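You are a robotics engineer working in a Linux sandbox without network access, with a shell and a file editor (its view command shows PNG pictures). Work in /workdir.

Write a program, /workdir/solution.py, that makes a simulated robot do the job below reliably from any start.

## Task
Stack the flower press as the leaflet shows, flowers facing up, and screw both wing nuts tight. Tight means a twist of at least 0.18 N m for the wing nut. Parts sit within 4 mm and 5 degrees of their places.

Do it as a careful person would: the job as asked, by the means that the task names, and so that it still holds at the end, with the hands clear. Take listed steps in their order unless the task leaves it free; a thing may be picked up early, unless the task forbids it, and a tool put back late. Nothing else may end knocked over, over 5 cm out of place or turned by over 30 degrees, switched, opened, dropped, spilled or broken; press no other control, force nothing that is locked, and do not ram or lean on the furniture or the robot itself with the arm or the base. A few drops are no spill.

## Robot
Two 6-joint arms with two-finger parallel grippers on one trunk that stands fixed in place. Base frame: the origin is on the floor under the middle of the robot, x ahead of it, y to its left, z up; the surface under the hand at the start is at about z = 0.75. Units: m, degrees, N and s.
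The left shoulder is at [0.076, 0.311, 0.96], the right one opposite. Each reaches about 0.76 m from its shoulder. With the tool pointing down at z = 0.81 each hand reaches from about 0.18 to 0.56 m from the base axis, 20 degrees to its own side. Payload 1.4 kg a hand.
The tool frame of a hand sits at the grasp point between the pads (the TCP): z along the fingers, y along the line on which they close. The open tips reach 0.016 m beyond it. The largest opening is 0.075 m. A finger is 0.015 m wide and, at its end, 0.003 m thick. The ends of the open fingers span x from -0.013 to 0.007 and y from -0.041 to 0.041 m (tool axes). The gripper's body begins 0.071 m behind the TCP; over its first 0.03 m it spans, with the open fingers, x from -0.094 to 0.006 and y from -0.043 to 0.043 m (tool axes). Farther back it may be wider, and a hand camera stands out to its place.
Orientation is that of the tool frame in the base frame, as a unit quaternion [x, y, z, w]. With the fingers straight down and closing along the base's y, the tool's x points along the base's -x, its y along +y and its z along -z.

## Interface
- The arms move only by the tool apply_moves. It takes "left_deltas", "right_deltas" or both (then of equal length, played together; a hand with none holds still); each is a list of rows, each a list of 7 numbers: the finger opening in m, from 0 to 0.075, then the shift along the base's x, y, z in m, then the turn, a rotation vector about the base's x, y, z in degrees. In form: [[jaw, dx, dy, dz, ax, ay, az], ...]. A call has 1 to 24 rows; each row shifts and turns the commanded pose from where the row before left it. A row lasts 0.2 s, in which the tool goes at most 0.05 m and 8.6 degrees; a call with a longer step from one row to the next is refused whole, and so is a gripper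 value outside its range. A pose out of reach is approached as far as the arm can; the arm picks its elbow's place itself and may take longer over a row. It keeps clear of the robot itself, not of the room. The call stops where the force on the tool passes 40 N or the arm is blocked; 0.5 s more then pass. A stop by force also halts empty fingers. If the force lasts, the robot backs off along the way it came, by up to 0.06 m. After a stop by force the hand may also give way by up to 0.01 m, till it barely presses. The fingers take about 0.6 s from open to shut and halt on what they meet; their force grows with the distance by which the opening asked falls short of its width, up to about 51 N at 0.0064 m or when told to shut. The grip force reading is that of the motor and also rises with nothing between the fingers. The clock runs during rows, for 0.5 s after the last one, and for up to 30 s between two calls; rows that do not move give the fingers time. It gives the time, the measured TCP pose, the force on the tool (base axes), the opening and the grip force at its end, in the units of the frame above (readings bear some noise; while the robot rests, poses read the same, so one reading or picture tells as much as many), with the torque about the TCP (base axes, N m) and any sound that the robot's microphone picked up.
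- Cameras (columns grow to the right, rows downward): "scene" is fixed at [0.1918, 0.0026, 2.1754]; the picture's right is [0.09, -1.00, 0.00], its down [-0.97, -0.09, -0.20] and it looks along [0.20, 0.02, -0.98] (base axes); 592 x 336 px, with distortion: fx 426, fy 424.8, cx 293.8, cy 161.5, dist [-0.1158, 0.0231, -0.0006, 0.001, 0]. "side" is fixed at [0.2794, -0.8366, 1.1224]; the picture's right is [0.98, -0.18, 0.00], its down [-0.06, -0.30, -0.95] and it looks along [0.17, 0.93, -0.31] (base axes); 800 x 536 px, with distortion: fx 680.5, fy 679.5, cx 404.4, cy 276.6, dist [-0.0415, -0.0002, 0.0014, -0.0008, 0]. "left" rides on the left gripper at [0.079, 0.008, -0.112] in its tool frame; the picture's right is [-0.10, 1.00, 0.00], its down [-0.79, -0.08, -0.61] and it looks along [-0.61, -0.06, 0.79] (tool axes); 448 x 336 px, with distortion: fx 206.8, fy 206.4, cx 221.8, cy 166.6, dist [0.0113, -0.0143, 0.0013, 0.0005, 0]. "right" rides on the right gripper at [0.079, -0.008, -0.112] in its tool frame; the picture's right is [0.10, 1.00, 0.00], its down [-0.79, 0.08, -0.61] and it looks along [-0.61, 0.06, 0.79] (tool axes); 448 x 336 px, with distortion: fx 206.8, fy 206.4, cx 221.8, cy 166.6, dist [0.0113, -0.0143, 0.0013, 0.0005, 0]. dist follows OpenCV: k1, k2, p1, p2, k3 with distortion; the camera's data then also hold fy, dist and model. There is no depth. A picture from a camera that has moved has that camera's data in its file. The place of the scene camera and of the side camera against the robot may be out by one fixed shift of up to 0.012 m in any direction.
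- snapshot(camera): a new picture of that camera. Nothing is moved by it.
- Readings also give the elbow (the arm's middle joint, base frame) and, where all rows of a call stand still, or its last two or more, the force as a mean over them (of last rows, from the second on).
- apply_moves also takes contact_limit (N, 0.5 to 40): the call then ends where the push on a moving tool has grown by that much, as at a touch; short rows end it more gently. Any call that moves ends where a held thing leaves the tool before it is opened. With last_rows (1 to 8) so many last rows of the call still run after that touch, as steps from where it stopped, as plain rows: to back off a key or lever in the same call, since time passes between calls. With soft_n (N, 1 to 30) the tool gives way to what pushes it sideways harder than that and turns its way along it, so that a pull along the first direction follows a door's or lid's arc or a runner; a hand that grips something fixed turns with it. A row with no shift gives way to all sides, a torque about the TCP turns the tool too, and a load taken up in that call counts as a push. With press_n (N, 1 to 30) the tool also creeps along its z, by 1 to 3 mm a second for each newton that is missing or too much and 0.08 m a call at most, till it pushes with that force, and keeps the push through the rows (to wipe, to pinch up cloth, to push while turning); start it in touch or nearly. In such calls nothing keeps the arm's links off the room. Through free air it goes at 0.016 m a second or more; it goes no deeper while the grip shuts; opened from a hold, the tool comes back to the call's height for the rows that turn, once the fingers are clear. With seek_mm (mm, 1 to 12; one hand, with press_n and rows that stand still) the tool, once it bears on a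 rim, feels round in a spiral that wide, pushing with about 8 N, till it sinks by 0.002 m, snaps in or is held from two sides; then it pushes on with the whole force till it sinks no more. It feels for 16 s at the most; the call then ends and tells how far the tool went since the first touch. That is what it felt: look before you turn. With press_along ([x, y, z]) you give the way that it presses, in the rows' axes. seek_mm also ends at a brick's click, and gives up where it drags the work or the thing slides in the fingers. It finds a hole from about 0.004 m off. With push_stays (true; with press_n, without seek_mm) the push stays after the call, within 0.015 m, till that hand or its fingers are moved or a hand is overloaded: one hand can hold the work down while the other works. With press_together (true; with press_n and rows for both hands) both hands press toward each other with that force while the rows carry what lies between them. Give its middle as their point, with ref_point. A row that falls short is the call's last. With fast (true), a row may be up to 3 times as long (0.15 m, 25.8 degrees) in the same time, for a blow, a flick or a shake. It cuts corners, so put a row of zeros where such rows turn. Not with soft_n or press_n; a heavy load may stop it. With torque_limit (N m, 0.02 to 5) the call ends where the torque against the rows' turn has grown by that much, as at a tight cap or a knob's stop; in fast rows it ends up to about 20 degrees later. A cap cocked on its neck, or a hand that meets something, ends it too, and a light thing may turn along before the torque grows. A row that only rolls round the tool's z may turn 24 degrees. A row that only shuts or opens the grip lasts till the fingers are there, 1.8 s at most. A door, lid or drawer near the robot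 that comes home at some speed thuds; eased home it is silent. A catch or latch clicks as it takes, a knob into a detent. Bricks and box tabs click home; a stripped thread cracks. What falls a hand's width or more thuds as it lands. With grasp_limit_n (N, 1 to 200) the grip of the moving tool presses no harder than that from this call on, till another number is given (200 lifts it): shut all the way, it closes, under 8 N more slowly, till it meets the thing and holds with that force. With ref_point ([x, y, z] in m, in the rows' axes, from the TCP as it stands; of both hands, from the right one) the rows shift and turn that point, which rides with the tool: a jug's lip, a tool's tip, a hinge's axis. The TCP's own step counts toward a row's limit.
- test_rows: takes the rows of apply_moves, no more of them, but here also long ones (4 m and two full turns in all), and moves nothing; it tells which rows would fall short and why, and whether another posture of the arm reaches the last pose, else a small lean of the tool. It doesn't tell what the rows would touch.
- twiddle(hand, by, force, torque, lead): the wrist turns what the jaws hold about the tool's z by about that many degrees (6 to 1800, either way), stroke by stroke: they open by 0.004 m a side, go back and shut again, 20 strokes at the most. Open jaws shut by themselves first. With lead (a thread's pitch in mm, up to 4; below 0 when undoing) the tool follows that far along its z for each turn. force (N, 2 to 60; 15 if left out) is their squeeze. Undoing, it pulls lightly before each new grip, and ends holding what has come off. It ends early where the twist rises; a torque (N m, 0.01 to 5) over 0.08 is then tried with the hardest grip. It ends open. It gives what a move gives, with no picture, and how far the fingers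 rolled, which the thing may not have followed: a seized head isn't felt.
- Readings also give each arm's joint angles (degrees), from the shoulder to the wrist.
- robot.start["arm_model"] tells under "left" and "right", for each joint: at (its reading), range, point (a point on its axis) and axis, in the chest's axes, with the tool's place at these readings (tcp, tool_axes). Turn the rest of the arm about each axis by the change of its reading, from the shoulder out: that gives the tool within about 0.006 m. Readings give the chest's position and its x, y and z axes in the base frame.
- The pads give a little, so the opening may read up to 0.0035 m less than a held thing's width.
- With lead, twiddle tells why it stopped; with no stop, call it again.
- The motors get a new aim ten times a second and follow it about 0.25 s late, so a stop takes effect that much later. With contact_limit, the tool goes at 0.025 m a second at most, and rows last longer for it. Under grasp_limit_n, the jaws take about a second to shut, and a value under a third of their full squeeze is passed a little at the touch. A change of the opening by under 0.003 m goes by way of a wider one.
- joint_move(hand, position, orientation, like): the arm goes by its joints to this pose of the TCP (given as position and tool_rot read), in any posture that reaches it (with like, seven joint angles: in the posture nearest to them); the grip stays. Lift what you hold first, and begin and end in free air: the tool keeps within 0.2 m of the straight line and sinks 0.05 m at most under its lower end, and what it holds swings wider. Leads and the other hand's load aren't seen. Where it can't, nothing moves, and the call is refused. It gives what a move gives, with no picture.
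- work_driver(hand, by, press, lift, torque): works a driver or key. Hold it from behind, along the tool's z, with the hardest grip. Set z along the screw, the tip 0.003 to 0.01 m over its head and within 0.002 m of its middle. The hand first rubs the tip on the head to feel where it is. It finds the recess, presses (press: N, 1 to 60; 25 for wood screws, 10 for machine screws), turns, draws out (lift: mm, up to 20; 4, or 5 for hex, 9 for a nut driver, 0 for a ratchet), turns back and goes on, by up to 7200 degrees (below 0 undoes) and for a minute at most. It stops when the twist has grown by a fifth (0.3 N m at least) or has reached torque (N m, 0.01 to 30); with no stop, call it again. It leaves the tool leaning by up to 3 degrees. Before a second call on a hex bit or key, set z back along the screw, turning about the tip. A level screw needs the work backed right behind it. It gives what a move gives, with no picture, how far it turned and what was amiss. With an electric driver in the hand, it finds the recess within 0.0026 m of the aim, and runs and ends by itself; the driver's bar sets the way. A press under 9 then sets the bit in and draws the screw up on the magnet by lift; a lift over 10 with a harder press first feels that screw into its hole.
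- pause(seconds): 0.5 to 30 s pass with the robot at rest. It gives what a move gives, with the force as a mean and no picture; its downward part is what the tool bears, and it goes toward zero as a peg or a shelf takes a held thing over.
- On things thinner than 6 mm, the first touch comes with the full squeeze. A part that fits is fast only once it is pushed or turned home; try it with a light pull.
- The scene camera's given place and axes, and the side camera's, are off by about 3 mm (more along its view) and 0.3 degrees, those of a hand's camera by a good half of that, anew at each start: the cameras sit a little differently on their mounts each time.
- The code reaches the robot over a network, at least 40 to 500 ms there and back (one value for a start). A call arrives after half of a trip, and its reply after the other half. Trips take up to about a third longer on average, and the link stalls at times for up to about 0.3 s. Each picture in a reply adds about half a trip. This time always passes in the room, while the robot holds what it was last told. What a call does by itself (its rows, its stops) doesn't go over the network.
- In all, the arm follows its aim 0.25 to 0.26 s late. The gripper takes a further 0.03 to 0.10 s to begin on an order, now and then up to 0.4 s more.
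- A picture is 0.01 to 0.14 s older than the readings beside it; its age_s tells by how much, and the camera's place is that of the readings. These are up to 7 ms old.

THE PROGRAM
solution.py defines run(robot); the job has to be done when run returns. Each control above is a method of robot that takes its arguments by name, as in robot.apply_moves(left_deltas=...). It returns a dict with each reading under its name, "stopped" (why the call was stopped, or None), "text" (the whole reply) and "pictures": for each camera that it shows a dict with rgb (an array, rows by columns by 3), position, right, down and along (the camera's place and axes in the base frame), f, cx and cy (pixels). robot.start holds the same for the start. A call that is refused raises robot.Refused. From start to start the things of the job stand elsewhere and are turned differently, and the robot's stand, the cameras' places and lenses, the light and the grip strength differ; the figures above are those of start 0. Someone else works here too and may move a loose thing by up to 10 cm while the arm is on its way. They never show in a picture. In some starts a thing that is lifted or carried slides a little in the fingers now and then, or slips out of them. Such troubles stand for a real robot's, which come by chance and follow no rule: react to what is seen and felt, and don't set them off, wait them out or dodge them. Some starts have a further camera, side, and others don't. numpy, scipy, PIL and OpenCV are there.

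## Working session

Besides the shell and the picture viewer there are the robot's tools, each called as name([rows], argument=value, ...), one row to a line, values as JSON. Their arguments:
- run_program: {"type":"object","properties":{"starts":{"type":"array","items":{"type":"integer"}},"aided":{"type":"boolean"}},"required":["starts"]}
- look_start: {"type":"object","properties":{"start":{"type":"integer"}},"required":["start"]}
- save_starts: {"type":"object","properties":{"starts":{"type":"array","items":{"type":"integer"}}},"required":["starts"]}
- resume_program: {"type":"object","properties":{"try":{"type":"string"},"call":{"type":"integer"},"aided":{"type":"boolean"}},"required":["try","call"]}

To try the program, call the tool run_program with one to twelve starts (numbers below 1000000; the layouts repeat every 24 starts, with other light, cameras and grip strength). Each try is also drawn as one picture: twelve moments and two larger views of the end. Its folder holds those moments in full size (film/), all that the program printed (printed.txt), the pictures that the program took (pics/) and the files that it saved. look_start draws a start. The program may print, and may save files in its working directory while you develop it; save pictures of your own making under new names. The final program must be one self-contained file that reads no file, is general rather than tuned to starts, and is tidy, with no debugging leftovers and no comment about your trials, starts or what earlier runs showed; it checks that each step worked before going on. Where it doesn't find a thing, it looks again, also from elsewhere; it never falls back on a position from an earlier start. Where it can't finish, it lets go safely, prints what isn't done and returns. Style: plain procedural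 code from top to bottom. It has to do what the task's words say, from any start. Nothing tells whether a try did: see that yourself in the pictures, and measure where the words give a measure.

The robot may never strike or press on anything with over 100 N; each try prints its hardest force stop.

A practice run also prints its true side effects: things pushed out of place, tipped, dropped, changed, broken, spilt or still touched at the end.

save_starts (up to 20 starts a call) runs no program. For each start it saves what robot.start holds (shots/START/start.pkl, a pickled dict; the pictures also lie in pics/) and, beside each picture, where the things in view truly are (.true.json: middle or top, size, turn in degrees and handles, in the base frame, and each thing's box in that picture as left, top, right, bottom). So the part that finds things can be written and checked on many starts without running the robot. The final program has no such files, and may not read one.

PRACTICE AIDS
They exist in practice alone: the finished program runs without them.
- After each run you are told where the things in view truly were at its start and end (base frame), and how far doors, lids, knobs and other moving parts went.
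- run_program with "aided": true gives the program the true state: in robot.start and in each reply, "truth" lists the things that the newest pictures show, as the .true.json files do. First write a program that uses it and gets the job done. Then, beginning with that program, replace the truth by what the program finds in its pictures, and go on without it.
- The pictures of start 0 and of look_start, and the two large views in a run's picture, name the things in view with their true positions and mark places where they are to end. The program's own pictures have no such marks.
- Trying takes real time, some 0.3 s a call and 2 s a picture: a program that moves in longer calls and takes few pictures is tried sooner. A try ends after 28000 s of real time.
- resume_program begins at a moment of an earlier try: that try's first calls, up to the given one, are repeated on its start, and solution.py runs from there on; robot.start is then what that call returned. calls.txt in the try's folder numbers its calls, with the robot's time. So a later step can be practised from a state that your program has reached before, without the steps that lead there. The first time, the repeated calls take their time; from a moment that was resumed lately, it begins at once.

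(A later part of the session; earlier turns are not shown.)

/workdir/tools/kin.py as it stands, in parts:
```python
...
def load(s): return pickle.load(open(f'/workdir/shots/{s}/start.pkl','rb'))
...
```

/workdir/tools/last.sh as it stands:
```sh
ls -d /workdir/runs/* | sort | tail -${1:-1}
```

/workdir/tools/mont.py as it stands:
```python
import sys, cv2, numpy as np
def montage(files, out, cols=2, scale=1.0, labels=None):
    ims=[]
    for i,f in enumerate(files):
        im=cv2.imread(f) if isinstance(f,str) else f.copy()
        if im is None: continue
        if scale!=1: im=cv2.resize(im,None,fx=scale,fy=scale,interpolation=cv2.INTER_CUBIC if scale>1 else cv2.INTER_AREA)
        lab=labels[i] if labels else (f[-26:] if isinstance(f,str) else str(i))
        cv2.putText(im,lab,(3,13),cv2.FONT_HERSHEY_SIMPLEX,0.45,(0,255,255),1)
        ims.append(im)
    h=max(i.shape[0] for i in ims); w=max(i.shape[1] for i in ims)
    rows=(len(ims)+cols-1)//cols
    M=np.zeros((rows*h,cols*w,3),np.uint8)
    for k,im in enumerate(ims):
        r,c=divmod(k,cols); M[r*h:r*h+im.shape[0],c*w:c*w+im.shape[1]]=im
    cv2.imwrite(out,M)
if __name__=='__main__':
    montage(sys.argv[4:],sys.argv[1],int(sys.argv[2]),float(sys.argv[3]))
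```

```bash
cd /workdir; R=$(bash tools/last.sh); head -5 $R/printed.txt | cut -c1-230 ; python3 tools/mont.py view/a.png 4 1 $(ls $R/pics/*left.png | tail -n 18 | head -8)
```

```text
([0.526, 0.209], -35.0, [0.372, 0.398, 0.834], -86.0, 1)
(0, 0) ([0.526, 0.209], -35.0, [0.52, 0.213, 0.811], -35.0, 1) -> ([0.526, 0.209], -35.0, [0.523, 0.212, 0.807], -35.0, 0)
    t 128.0 [0.5034 0.2266 0.8135] err [ 3.8 -3.  19.3] F [-0.1, 0.6, 5.9] M [0.04, 0.09, -0.01] w 0.0549 58.1 None []
(0, 1.5) ([0.526, 0.209], -35.0, [0.522, 0.212, 0.812], -35.0, 1) -> ([0.526, 0.209], -35.0, [0.524, 0.212, 0.807], -35.0, 0)
    t 142.8 [0.5046 0.2274 0.8136] err [ 4.6 -3.7 21.4] F [0.7, -0.7, 6.9] M [0.05, 0.09, -0.03] w 0.0549 58.0 None []
```

View /workdir/view/a.png

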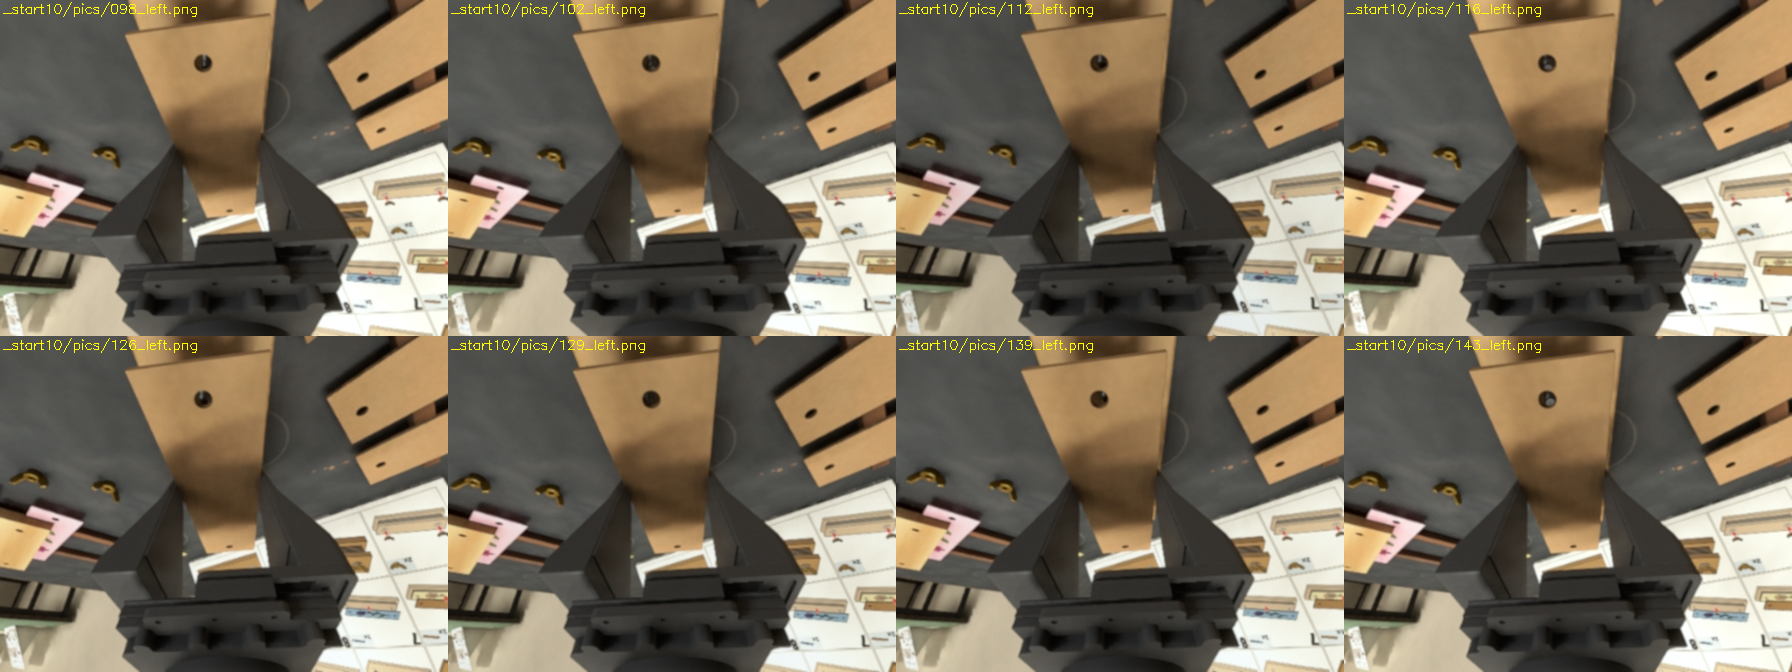

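```bash
cd /workdir; ls; ls tools runs view | head -100; cat tools/lib0.py; cat tools/lib1.py
```

```text
pics
runs
shots
solution.py
start0
tools
view
runs:
003_start0
004_start10
005_start10
006_start10
007_start10
008_start10
009_start10

tools:
__pycache__
cal0.py
cal1.py
fit0.py
geo.py
kin.py
last.sh
lib0.py
lib1.py
mont.py
vis0.py

view:
a.png
b.png
import numpy as np, pickle, os
from scipy.spatial.transform import Rotation as Rot
S={}
SIDE={'left':1,'right':-1}
def rv(v): return Rot.from_rotvec(v).as_matrix()
def Rz(a): return rv([0,0,np.radians(a)])
DOWN=np.diag([-1.,1,-1])
def tool(yaw,pitch=0,roll=0):
    # yaw: heading of the tool's -x; pitch>0 fingers point forward; roll about heading
    return Rz(yaw)@rv([np.radians(roll),0,0])@rv([0,-np.radians(pitch),0])@DOWN
def ik(h,p,R):
    W=np.asarray(p)-R@[.044,0,.1663]-[.06,.3*SIDE[h],.96]
    az=np.arctan2(W[1],W[0]); L=Rz(-np.degrees(az))@R
    z=L[:,2]; phi=np.arctan2(z[0],z[2])%(2*np.pi); lat=np.arcsin(z[1])
    r=np.hypot(W[0],W[1])-.02-.074*np.sin(phi); v=W[2]-.074*np.cos(phi)
    d=np.hypot(r,v); l1,l2=.264,.25224
    c=(d*d-l1*l1-l2*l2)/(2*l1*l2); e=np.arccos(np.clip(c,-1,1))
    q2=np.arctan2(r,v)-np.arctan2(l2*np.sin(e),l1+l2*np.cos(e)); q4=e+np.radians(13.76)
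    M=(rv([0,phi,0])@rv([-lat,0,0])).T@L
    q7=-np.arctan2(M[1,0],M[0,0])
    q=np.degrees([-SIDE[h]*az,q2,0,q4,phi-q2-q4,np.pi/2+SIDE[h]*lat,SIDE[h]*q7])
    return q,l1+l2-d
def begin(robot):
    S['robot']=robot; S['r']=robot.start; S['log']=[]; S['w']={h:.075 for h in SIDE}
def pose(h):
    r=S['r']; return np.array(r[h+'_position']),Rot.from_quat(r[h+'_tool_rot']).as_matrix()
def show(tag,h):
    r=S['r']; print(tag,'t',r['t'],r[h+'_position'],r[h+'_tool_rot'],'F',r[h+'_wrist_force'],'M',r[h+'_moment'],'w',r[h+'_width'],r[h+'_gripper_force'],r[h+'_joint angles'],r['stopped'],r.get('sound',''))
def rows(h,dp,dr,w,step=.04,turn=8):
    n=max(1,int(np.ceil(max(np.linalg.norm(dp)/step,np.linalg.norm(dr)/turn))))
    return [[w,*(np.asarray(dp)/n),*(np.asarray(dr)/n)]]*n
def play(h,rs,**k):
    for i in range(0,len(rs),24):
        S['r']=S['robot'].apply_moves(**{h+'_deltas':[[float(x) for x in r] for r in rs[i:i+24]]},**k)
        if S['r']['stopped']: break
    return S['r']['stopped']
def go(h,p,R=None,w=None,step=.04,turn=8,settle=0,**k):
    p0,R0=pose(h)
    if w is not None: S['w'][h]=w
    dr=Rot.from_matrix(R@R0.T).as_rotvec(degrees=True) if R is not None else np.zeros(3)
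    return play(h,rows(h,np.asarray(p)-p0,dr,S['w'][h],step,turn)+[[S['w'][h],0,0,0,0,0,0]]*settle,**k)
def shift(h,d,dr=(0,0,0),w=None,step=.04,settle=0,**k):
    if w is not None: S['w'][h]=w
    return play(h,rows(h,d,dr,S['w'][h],step)+[[S['w'][h],0,0,0,0,0,0]]*settle,**k)
def snap(cam,tag=''):
    s=S['robot'].snapshot(camera=cam); pic=s['pictures'][cam]
    S['log'].append(dict(cam=cam,tag=tag,pic=pic,r={k:v for k,v in S['r'].items() if k not in('pictures','text')},truth=s.get('truth')))
    return pic
def save(): pickle.dump(S['log'],open('log.pkl','wb'))
import numpy as np, pickle, os
from scipy.spatial.transform import Rotation as Rot
from lib0 import rv,Rz,tool,ik,SIDE,S,pose,show,rows,snap,save,DOWN
def fk(h,q):
    s=SIDE[h]; q=np.radians(q)
    R=rv([0,0,-s*q[0]]); p=np.array([.06,.3*s,.96])+R@[.02,0,0]
    R=R@rv([0,q[1],0]); p=p+R@[0,0,.264]
    R=R@rv([0,q[3],0]); p=p+R@[-.06,0,.245]
    R=R@rv([0,q[4],0]); p=p+R@[0,0,.074]
    R=R@rv([-s*(q[5]-np.pi/2),0,0])@rv([0,0,-s*q[6]])
    return p+R@[.044,0,.1663],R
CAL={}
def true_of(h,p,R):
    q,_=ik(h,p,R); dq,sh=CAL[h]; p0,R0=fk(h,q); p1,R1=fk(h,q+dq); D=R1@R0.T
    return p1+D@(p-p0)+sh,D@R
def read_of(h,p,R):
    dq,sh=CAL[h]; q,m=ik(h,p-sh,R); 
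    if m<0: print('!! out of reach',h,p,m)
    return fk(h,q-dq)
def begin(robot):
    S['robot']=robot; S['r']=robot.start; S['log']=[]; S['w']={h:robot.start[h+'_width'] for h in SIDE}; S['cmd']={h:pose(h) for h in SIDE}
    S['w']={h:min(.075,w) for h,w in S['w'].items()}
def where(h): return true_of(h,*pose(h))
def play(h,rs,**k):
    for i in range(0,len(rs),24):
        S['r']=S['robot'].apply_moves(**{h+'_deltas':[[float(x) for x in r] for r in rs[i:i+24]]},**k)
        if S['r']['stopped']: break
    p,R=S['cmd'][h]
    for r in rs: p=p+r[1:4]; R=rv(np.radians(r[4:]))@R
    S['cmd'][h]=pose(h) if S['r']['stopped'] or 'press_n' in k else (p,R)
    return S['r']['stopped']
def go(h,p,R=None,w=None,step=.04,turn=8,settle=0,**k):
    p0,R0=S['cmd'][h]
    if R is None: R=true_of(h,p0,R0)[1]
    p,R=read_of(h,np.array(p,float),R)
    if w is not None: S['w'][h]=w
    dr=Rot.from_matrix(R@R0.T).as_rotvec(degrees=True)
    return play(h,rows(h,p-p0,dr,S['w'][h],step,turn)+[[S['w'][h],0,0,0,0,0,0]]*settle,**k)
def shift(h,d,dr=(0,0,0),w=None,step=.04,settle=0,**k):
    if w is not None: S['w'][h]=w
    return play(h,rows(h,d,dr,S['w'][h],step)+[[S['w'][h],0,0,0,0,0,0]]*settle,**k)
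def grip(h,w,**k): S['w'][h]=w; return play(h,[[w,0,0,0,0,0,0]],**k)
def tell(tag,h):
    r=S['r']; p,R=where(h); print(tag,'t',r['t'],np.round(p,4),'err',np.round((pose(h)[0]-S['cmd'][h][0])*1000,1),'F',r[h+'_wrist_force'],'M',r[h+'_moment'],'w',r[h+'_width'],r[h+'_gripper_force'],r['stopped'],[l for l in r['text'].split('\n') if 'sound' in l or 'heard' in l])
def things(*names,cam='side'):
    snap(cam)
    T=S['log'][-1]['truth']; o=[t for t in T if any(n in t['name'] for n in names)]
    print('   ',[(t['name'],t['centre'],t['yaw'],t['tilt']) for t in o]); return o
CAL10={'left':(np.array([-.2,.1,0,-1.4,-4.7,-.6,1.]),np.array([-.0262,.0017,-.0019])),'right':(np.array([-.4,-.1,0,.6,1.4,.9,-2.7]),np.array([.0079,.008,-.0006]))}
def ease(n):
    t=np.arange(1,n+1)/n; return t**3*(10-15*t+6*t*t)
def rvec(R): return Rot.from_matrix(R).as_rotvec(degrees=True)
def heading(R): return np.degrees(np.arctan2(-R[0,1],R[1,1]))
def move(h,p,R=None,w=None,speed=.2,nmin=4,settle=0,yawrate=40,**k):
    p0,R0=true_of(h,*S['cmd'][h]); p=np.array(p,float)
    if R is None: R=R0
    if w is not None: S['w'][h]=w
    dy=(heading(R)-heading(R0)+180)%360-180
    want=SIDE[h]*(ik(h,p,R)[0][6]-ik(h,p0,R0)[0][6])
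    if abs(dy-want)>180: dy+=360*np.sign(want)
    rest=rvec(Rz(-dy)@R@R0.T); ang=abs(dy)+np.linalg.norm(rest)
    n=max(nmin,int(np.ceil(max(np.linalg.norm(p-p0)/speed,ang/yawrate)*1.9/.2)))
    last=read_of(h,p0,R0); rs=[]
    for t in ease(n):
        cur=read_of(h,p0+(p-p0)*t,Rz(dy*t)@rv(np.radians(rest)*t)@R0)
        rs.append([S['w'][h],*(cur[0]-last[0]),*rvec(cur[1]@last[1].T)]); last=cur
    return play(h,rs+[[S['w'][h],0,0,0,0,0,0]]*settle,**k)
def trim(h,p,R,tol=.0007,n=4):
    for i in range(n):
        p1,R1=where(h); d=np.array(p)-p1; r=rvec(R@R1.T)
        if np.linalg.norm(d)<tol and np.linalg.norm(r)<.3: break
        play(h,[[S['w'][h],*(d*.8/2),*(r*.8/2)]]*2+[[S['w'][h],0,0,0,0,0,0]])
```

```bash
cd /workdir; cat tools/kin.py tools/vis0.py tools/fit0.py tools/cal1.py; cat solution.py
```

```text
import numpy as np, pickle, json, glob
from scipy.spatial.transform import Rotation as Rot
def load(s): return pickle.load(open(f'/workdir/shots/{s}/start.pkl','rb'))
def truth(s):
    th={}
    for ss in (s%24,s%24+24):
        for f in glob.glob(f'/workdir/shots/{ss}/pics/*.true.json'):
            for t in json.load(open(f))['things']:
                th[(t['name'],tuple(t['centre']))]=t
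    return list(th.values())
def fk(m,q):
    R=np.eye(3); p=np.zeros(3); pts=[];axs=[]
    for i in range(7):
        a=np.array(m['axis'][i],float); c=np.array(m['point'][i])
        pts.append(R@c+p); axs.append(R@a)
        if np.linalg.norm(a)<.5: continue
        Ri=Rot.from_rotvec(a/np.linalg.norm(a)*np.radians(q[i]-m['at'][i])).as_matrix()
        p=p+R@(c-Ri@c); R=R@Ri
    return R@np.array(m['tcp'])+p+[0,0,.96], R@np.array(m['tool_axes']).T, np.array(pts), np.array(axs)
import numpy as np, cv2
from scipy.spatial.transform import Rotation as Rot
def campose(pic): return np.array(pic['position'],float), np.array([pic['right'],pic['down'],pic['along']],float).T
def project(pic,P,pose=None):
    c,R=pose or campose(pic)
    X=(np.asarray(P,float)-c)@R; z=np.maximum(X[...,2],1e-3); x=X[...,0]/z; y=X[...,1]/z
    k1,k2,p1,p2,k3=pic.get('dist',[0]*5); r2=np.minimum(x*x+y*y,2.5); f=1+k1*r2+k2*r2*r2+k3*r2**3
    return np.stack([pic['f']*(x*f+2*p1*x*y+p2*(r2+2*x*x))+pic['cx'], pic.get('fy',pic['f'])*(y*f+p1*(r2+2*y*y)+2*p2*x*y)+pic['cy']],-1)
def rect(t,z=None):
    a=np.radians(t['yaw']); u=np.array([np.cos(a),np.sin(a),0]); v=np.array([-u[1],u[0],0]); c=np.array(t['centre'],float); c[2]=t['foot_top_z'][1] if z is None else z
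    return np.array([c+i*u*t['size'][0]/2+j*v*t['size'][1]/2 for i,j in((1,1),(-1,1),(-1,-1),(1,-1))])
def draw(im,pic,P,pose=None,col=(0,255,0),s=1,closed=True):
    P=np.array(P); Q=np.concatenate([np.linspace(P[i],P[(i+1)%len(P)],8) for i in range(len(P)-(not closed))])
    c,R=pose or campose(pic)
    if ((Q-c)@R[:,2]).min()<.02: return
    uv=(project(pic,Q,pose)+.5)*s-.5
    cv2.polylines(im,[np.round(np.clip(uv,-5000,5000)*16).astype(np.int32)],False,col,1,cv2.LINE_AA,4)
import numpy as np, cv2
from scipy.optimize import least_squares
from scipy.ndimage import map_coordinates
from vis0 import *
def grip_mask(pics):
    g=np.array([cv2.GaussianBlur(p['rgb'].max(2).astype(np.float32),(0,0),1) for p in pics])
    m=(np.percentile(g,92,axis=0)<125).astype(np.uint8); m[:120]=0; m[262:]=1
    return cv2.dilate(m,np.ones((9,9),np.uint8))>0
def inside(poly,uv):
    s=[np.cross(poly[(i+1)%4]-poly[i],uv-poly[i]) for i in range(4)]
    s=np.array(s); return (s>0).all(0)|(s<0).all(0)
def measure(pic,pose,polys,mask,rng):
    g=cv2.GaussianBlur(pic['rgb'].astype(np.float32).mean(2),(0,0),.7 if rng<6 else 1.2)
    out=[]
    for k,P in enumerate(polys):
        c=P.mean(0)
        for i in range(4):
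            a,b=P[i],P[(i+1)%4]; n=int(np.linalg.norm(b-a)/.006)
            t=np.linspace(.06,.94,n)[:,None]; Q=a+(b-a)*t
            uv=project(pic,Q,pose); d=project(pic,Q+(b-a)*1e-3,pose)-uv
            N=np.stack([d[:,1],-d[:,0]],1); N/=np.linalg.norm(N,axis=1,keepdims=True)+1e-12
            o=project(pic,Q+((a+b)/2-c)*1e-2,pose)-uv; N*=np.sign((N*o).sum(1))[:,None]
            ok=(uv[:,0]>4)&(uv[:,0]<443)&(uv[:,1]>4)&(uv[:,1]<331)&((Q-pose[0])@pose[1][:,2]>.05)
            s=np.arange(-rng,rng+.01,.5)
            xy=uv[:,None]+N[:,None]*s[None,:,None]
            pr=map_coordinates(g,[xy[...,1],xy[...,0]],order=1,mode='nearest')
            gr=pr[:,:-2]-pr[:,2:]; j=gr.argmax(1); jj=np.clip(j,1,gr.shape[1]-2); r=np.arange(n)
            y0,y1,y2=gr[r,jj-1],gr[r,jj],gr[r,jj+1]
            off=s[jj+1]+.5*np.clip(.5*(y0-y2)/(y0-2*y1+y2-1e-9),-1,1)
            e=uv+N*off[:,None]
            ok&=(j==jj)&(y1>8)&~mask[np.clip(e[:,1],0,335).astype(int),np.clip(e[:,0],0,447).astype(int)]&~mask[np.clip(uv[:,1],0,335).astype(int),np.clip(uv[:,0],0,447).astype(int)]
            for m in np.where(ok)[0]: out.append((k,i,t[m,0],*e[m],*N[m]))
    return np.array(out).reshape(-1,7)
def pts(polys,M):
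    P=np.array(polys); k=M[:,0].astype(int); i=M[:,1].astype(int)
    return P[k,i]+(P[k,(i+1)%4]-P[k,i])*M[:,2:3]
def moved(pose,x): return pose[0]+x[:3], Rot.from_rotvec(x[3:6]).as_matrix()@pose[1]
def fitcam(pic,pose,polys,mask,rngs=(10,6,4,2.5,2.5)):
    for rng in rngs:
        M=measure(pic,pose,polys,mask,rng)
        if len(M)<20: return None
        Q=pts(polys,M)
        f=lambda x: np.r_[((project(pic,Q,moved(pose,x))-M[:,3:5])*M[:,5:7]).sum(1),x[:3]*20,x[3:]*3]
        r=least_squares(f,np.zeros(6),loss='cauchy',f_scale=rng/5); pose=moved(pose,r.x)
    return pose,M,np.sqrt(np.median(r.fun**2)),np.sqrt(np.diag(np.linalg.inv(r.jac.T@r.jac)))*.5
def coarse(pic,polys,mask):
    g=cv2.GaussianBlur(pic['rgb'].astype(np.float32).mean(2),(0,0),2); pose=campose(pic)
    A=[];B=[]
    for P in polys:
        c=P.mean(0)
        for i in range(4):
            a,b=P[i],P[(i+1)%4]; Q=a+(b-a)*np.linspace(.06,.94,int(np.linalg.norm(b-a)/.012))[:,None]; o=(a+b)/2-c; o*=.005/np.linalg.norm(o)
            A.append(Q-o);B.append(Q+o)
    A=np.concatenate(A);B=np.concatenate(B); best=(-1e9,None)
    rs=np.random.default_rng(0)
    def score(x):
        p=moved(pose,x); a=project(pic,A,p); b=project(pic,B,p)
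        ok=(a>0).all(1)&(a<[447,335]).all(1)&(b>0).all(1)&(b<[447,335]).all(1)
        a=a[ok].astype(int);b=b[ok].astype(int); k=~mask[a[:,1],a[:,0]]&~mask[b[:,1],b[:,0]]
        return np.clip(g[a[k,1],a[k,0]]-g[b[k,1],b[k,0]],-40,60).sum()
    mu=np.zeros(6); sd=np.array([.005,.005,.005,.05,.05,.05])
    for it in range(10):
        X=mu+sd*rs.standard_normal((150,6)); s=np.array([score(x) for x in X]); E=X[np.argsort(-s)[:15]]; mu=E.mean(0); sd=.7*E.std(0)+.3*sd
    return moved(pose,mu)
import sys,warnings; sys.path.insert(0,'/workdir/tools'); warnings.simplefilter('ignore')
from kin import *; from fit0 import *
np.set_printoptions(precision=1,suppress=True,linewidth=170)
run=sys.argv[1]; s=int(run.split('start')[1].strip('/'))
res,T,polys=pickle.load(open(run+'/fits.pkl','rb')); d=load(s); J=[0,1,3,4,5,6]
for h in('left','right'):
    E=[r for r in res if r['e']['cam']==h and r['sd'][3:].max()<.004]; m=d['arm_model'][h]
    def pred(r,x):
        e=r['e']; q=np.array(e['r'][h+'_joint angles']); p,R,pts,ax=fk(m,q)
        pts=pts+[0,0,.96]
        mids=[(pts[1]+pts[3])/2,(pts[3]+pts[4])/2,(pts[5]+p)/2]; ms=[1.2,1.,1.0]
        tau=np.zeros(7)
        for j,k0 in((1,0),(3,1),(4,2),(5,2),(6,2)):
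            for k in range(k0,3): tau[j]+=np.cross(mids[k]-pts[j],[0,0,-9.8*ms[k]])@ax[j]
        q2=q.copy(); q2[J]+=x[:6]+x[18:24]*tau[J]*.1
        p2,R2,_,_=fk(m,q2); c,Rc=campose(e['pic'])
        c=R.T@(c-p)+x[6:9]*1e-3; Rc=Rot.from_rotvec(x[9:12],degrees=True).as_matrix()@R.T@Rc
        B=Rot.from_rotvec(x[15:18],degrees=True).as_matrix(); o=np.array([.06,.3 if h=='left' else -.3,.92])
        return B@(p2+R2@c-o)+o+x[12:15]*1e-3,B@R2@Rc
    def resid(x):
        o=[]
        for r in E:
            c,R=pred(r,x); dR=r['pose'][1]@R.T; t=c+R[:,2]*.16
            o.append(np.r_[(r['pose'][0]+dR@(t-c)-t)*1000,Rot.from_matrix(dR).as_rotvec(degrees=True)*5])
        return np.array(o)
    for name,sd in (('joints+tool',[5]*6+[10]*3+[.3]*3+[1e-3]*12),('joints+tool6',[5]*6+[10]*3+[5]*3+[1e-3]*12),('+base shift',[5]*6+[2]*3+[.3]*3+[20]*3+[1e-3]*9),('+grav',[5]*6+[2]*3+[.3]*3+[20]*3+[1e-3]*3+[3]*6),('all',[5]*6+[10]*3+[1]*3+[20]*3+[3]*3+[3]*6)):
        sd=np.array(sd); r=least_squares(lambda x:np.r_[resid(x*sd).ravel(),x*.7],np.zeros(24),loss='soft_l1'); x=r.x*sd
        o=resid(x); print(h,name,'med',np.round(np.median(np.abs(o),0),2).tolist(),'cost %.0f'%r.cost,'\n   ',x[:6],x[6:9],x[9:12],x[12:15],x[15:18],x[18:])
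    for r,oo in zip(E,o): print(np.array(r['e']['r'][h+'_joint angles'])[J],oo[:3],np.round(oo[3:]/5,2).tolist(),r['e']['r'][h+'_wrist_force'])
import sys; sys.path.insert(0,'/workdir/tools')
from lib1 import *
def tr():
    snap('side'); T=S['log'][-1]['truth']
    b=[t for t in T if 'base' in t['name']][0]; s=[t for t in T if 'spacer' in t['name']]; s=max(s,key=lambda t:t['centre'][2])
    return b['centre'][:2],b['yaw'],s['centre'],s['yaw'],s['tilt']
def run(robot):
    begin(robot); CAL.update(CAL10); h='left'; off=.03
    R=tool(-87,18); c=np.array([.374,.398,.765]); x=tool(-87)[:,0]
    move(h,c+x*off+[0,0,.09],R,w=.07); p=c+x*off+[0,0,.006]
    move(h,p+[0,0,.01],R,speed=.1); trim(h,p+[0,0,.01],R); move(h,p,R,speed=.1); trim(h,p,R); grip(h,0)
    move(h,p+[0,0,.07],R); print(tr())
    R=tool(-35.4,18); x,y=tool(-35.4)[:,:2].T; B=np.array([.526,.2095,.805+.003+.006])+x*off
    for dx,dy in ((0,0),(0,1.5),(0,3),(0,-1.5),(0,-3),(1.5,0),(3,0),(-1.5,0),(-3,0)):
        P=B+(x*dx+y*dy)*1e-3
        move(h,P+[0,0,.006],R); trim(h,P+[0,0,.006],R,tol=.0005); a=tr(); snap(h)
        shift(h,[0,0,-.02],step=.002,settle=1); b=tr(); snap(h); print((dx,dy),a,'->',b); tell('   ',h)
        shift(h,[0,0,.03],step=.003)
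        b=tr(); B[:2]=np.array(b[0])+x[:2]*off
    save()
```

```bash
cd /workdir; python3 tools/mont.py view/a.png 4 0.8 $(for i in 0 1 2 3 4 5 6 7 8 9 10 11; do echo shots/$i/pics/*scene.png; done); python3 tools/mont.py view/b.png 4 0.8 $(for i in 12 13 14 15 16 17 18 19 20 21 22 23; do echo shots/$i/pics/*scene.png; done); ls shots/0/pics; cat shots/0/pics/*scene.true.json | head -c 5000
```

```text
000_left.json
000_left.png
000_left.true.json
000_right.json
000_right.png
000_right.true.json
000_scene.json
000_scene.png
000_scene.true.json
000_side.json
000_side.png
000_side.true.json
{"time_s": 0.0, "things": [{"name": "press base", "centre": [0.591, -0.039, 0.778], "size": [0.22, 0.08, 0.055], "yaw": -177.0, "tilt": 0, "foot_top_z": [0.75, 0.805], "box": [304, 101, 329, 164]}, {"name": "corrugated spacer", "centre": [0.397, 0.338, 0.763], "size": [0.2, 0.056, 0.003], "yaw": -104.0, "tilt": 0, "foot_top_z": [0.762, 0.765], "box": [171, 161, 231, 195]}, {"name": "pink flower blotter", "centre": [0.49, -0.226, 0.778], "size": [0.2, 0.056, 0.002], "yaw": -106.0, "tilt": 15, "foot_top_z": [0.751, 0.804], "box": [357, 153, 401, 181]}, {"name": "corrugated spacer", "centre": [0.481, 0.317, 0.763], "size": [0.2, 0.056, 0.003], "yaw": -104.0, "tilt": 0, "foot_top_z": [0.762, 0.765], "box": [180, 137, 240, 171]}, {"name": "yellow flower blotter", "centre": [0.657, -0.275, 0.763], "size": [0.2, 0.056, 0.002], "yaw": -105.0, "tilt": 0, "foot_top_z": [0.762, 0.764], "box": [356, 103, 415, 137]}, {"name": "corrugated spacer", "centre": [0.566, 0.296, 0.763], "size": [0.2, 0.056, 0.003], "yaw": -104.0, "tilt": 0, "foot_top_z": [0.762, 0.765], "box": [190, 114, 249, 148]}, {"name": "blue flower blotter", "centre": [0.406, -0.203, 0.778], "size": [0.2, 0.056, 0.002], "yaw": -105.0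, "tilt": 15, "foot_top_z": [0.751, 0.804], "box": [376, 184, 393, 206]}, {"name": "corrugated spacer", "centre": [0.65, 0.274, 0.763], "size": [0.2, 0.056, 0.003], "yaw": -104.0, "tilt": 0, "foot_top_z": [0.762, 0.765], "box": [199, 92, 258, 125]}, {"name": "press board", "centre": [0.508, -0.157, 0.766], "size": [0.22, 0.058, 0.012], "yaw": -10.0, "tilt": 15, "foot_top_z": [0.75, 0.782], "box": [343, 127, 365, 164]}, {"name": "washer", "centre": [0.384, 0.085, 0.764], "size": [0.02, 0.02, 0.002], "yaw": -101.0, "tilt": 0, "foot_top_z": [0.763, 0.765]}, {"name": "washer", "centre": [0.374, 0.034, 0.764], "size": [0.02, 0.02, 0.002], "yaw": -101.0, "tilt": 0, "foot_top_z": [0.763, 0.765], "box": [286, 189, 292, 195]}, {"name": "wing nut", "centre": [0.46, 0.082, 0.758], "size": [0.033, 0.014, 0.017], "yaw": 106.0, "tilt": 0, "foot_top_z": [0.75, 0.767]}, {"name": "wing nut", "centre": [0.392, -0.039, 0.758], "size": [0.033, 0.014, 0.017], "yaw": -59.0, "tilt": 0, "foot_top_z": [0.75, 0.767]}, {"name": "washer rest", "centre": [0.379, 0.06, 0.756], "size": [0.09, 0.036, 0.013], "yaw": -101.0, "tilt": 0, "foot_top_z": [0.75, 0.763], "box": [268, 182, 297, 199]}, {"name": "drying rest", "centre": [0.531, -0.24, 0.756], "size": [0.114, 0.324, 0.012], "yaw": -105.0, "tilt": 0, "foot_top_z": [0.75, 0.762], "box": [360, 107, 402, 186]}, {"name": "drying rest", "centre": [0.524, 0.306, 0.756], "size": [0.114, 0.324, 0.012], "yaw": -104.0, "tilt": 0, "foot_top_z": [0.75, 0.762], "box": [182, 96, 246, 193]}]}
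```

View /workdir/view/a.png

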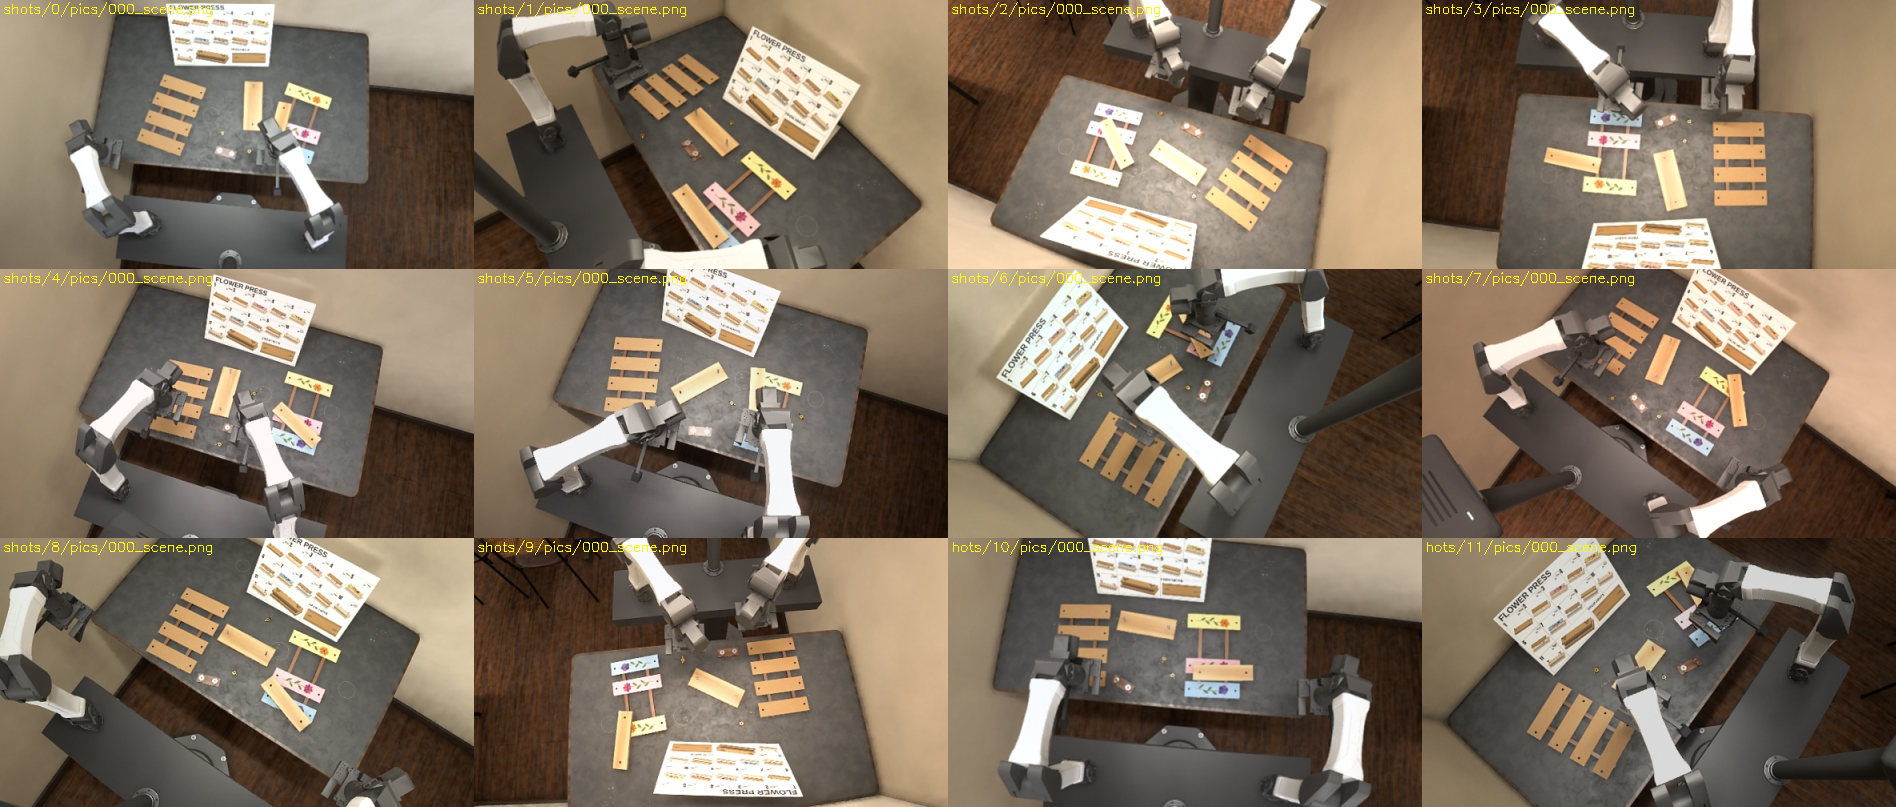

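View /workdir/view/b.png

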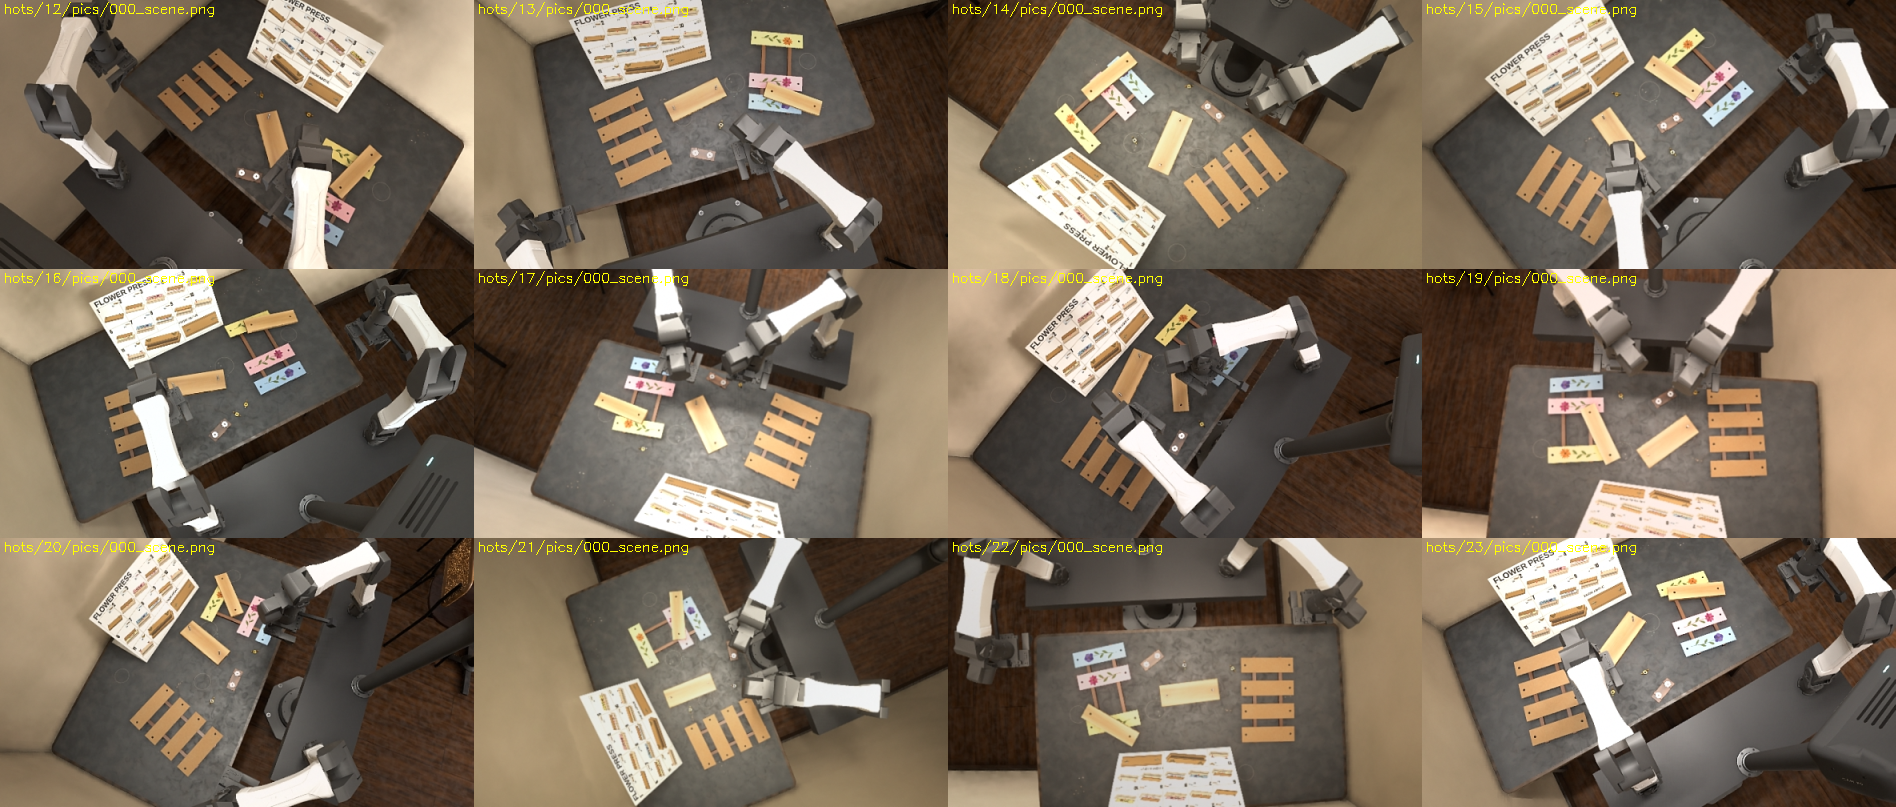

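View /workdir/start0/pics/000_side.png

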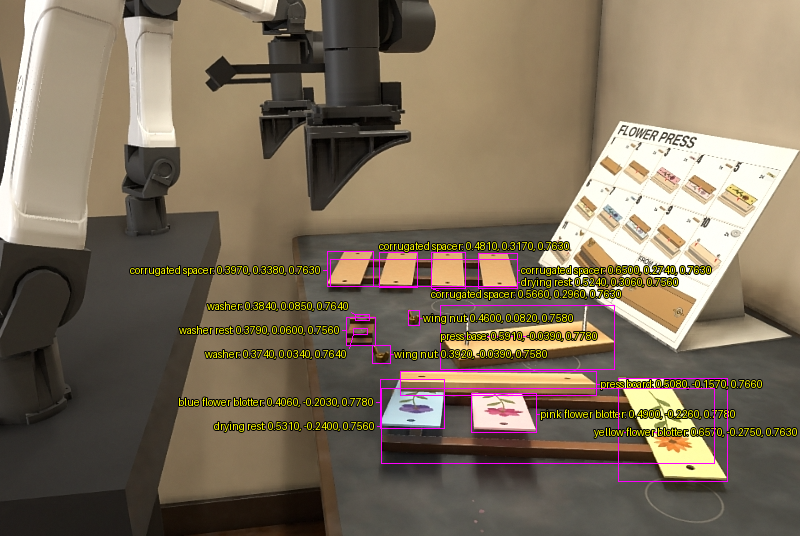

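```bash
cd /workdir; for r in 006 007 008 009; do python3 - <<E
import pickle
try:
  L=pickle.load(open('runs/${r}_start10/log.pkl','rb'))
  print('$r',[(i,e['cam'][0],e['tag']) for i,e in enumerate(L) if e['cam']!='side'])
except Exception as e: print(e)
E
done; python3 - <<E
import pickle,cv2,numpy as np
L=pickle.load(open('runs/009_start10/log.pkl','rb'))
ims=[e['pic']['rgb'] for e in L if e['cam']=='left']
L=pickle.load(open('runs/007_start10/log.pkl','rb'))
im2=[e['pic']['rgb'] for e in L if e['cam']=='left']
a=np.hstack([cv2.resize(i,None,fx=2,fy=2,interpolation=cv2.INTER_CUBIC) for i in (ims[0],ims[1])])
b=np.hstack([cv2.resize(i,None,fx=2,fy=2,interpolation=cv2.INTER_CUBIC) for i in (im2[1],im2[3])])
cv2.imwrite('view/a.png',np.vstack([a,b])[...,::-1])
E
```

```text
006 [(0, 'l', ''), (2, 'l', ''), (3, 'l', ''), (4, 'l', ''), (6, 'l', ''), (7, 'l', ''), (8, 'l', ''), (9, 'l', ''), (10, 'l', ''), (12, 'l', ''), (18, 'l', ''), (19, 'l', ''), (20, 'l', ''), (21, 'l', ''), (22, 'l', ''), (24, 'l', '')]
007 [(3, 'l', ''), (8, 'l', ''), (10, 'l', ''), (12, 'l', ''), (14, 'l', ''), (16, 'l', '')]
[Errno 2] No such file or directory: 'runs/008_start10/log.pkl'
009 [(2, 'l', ''), (4, 'l', ''), (7, 'l', ''), (9, 'l', ''), (12, 'l', ''), (14, 'l', ''), (17, 'l', ''), (19, 'l', ''), (22, 'l', ''), (24, 'l', ''), (27, 'l', ''), (29, 'l', ''), (32, 'l', ''), (34, 'l', ''), (37, 'l', ''), (39, 'l', ''), (42, 'l', ''), (44, 'l', '')]
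```

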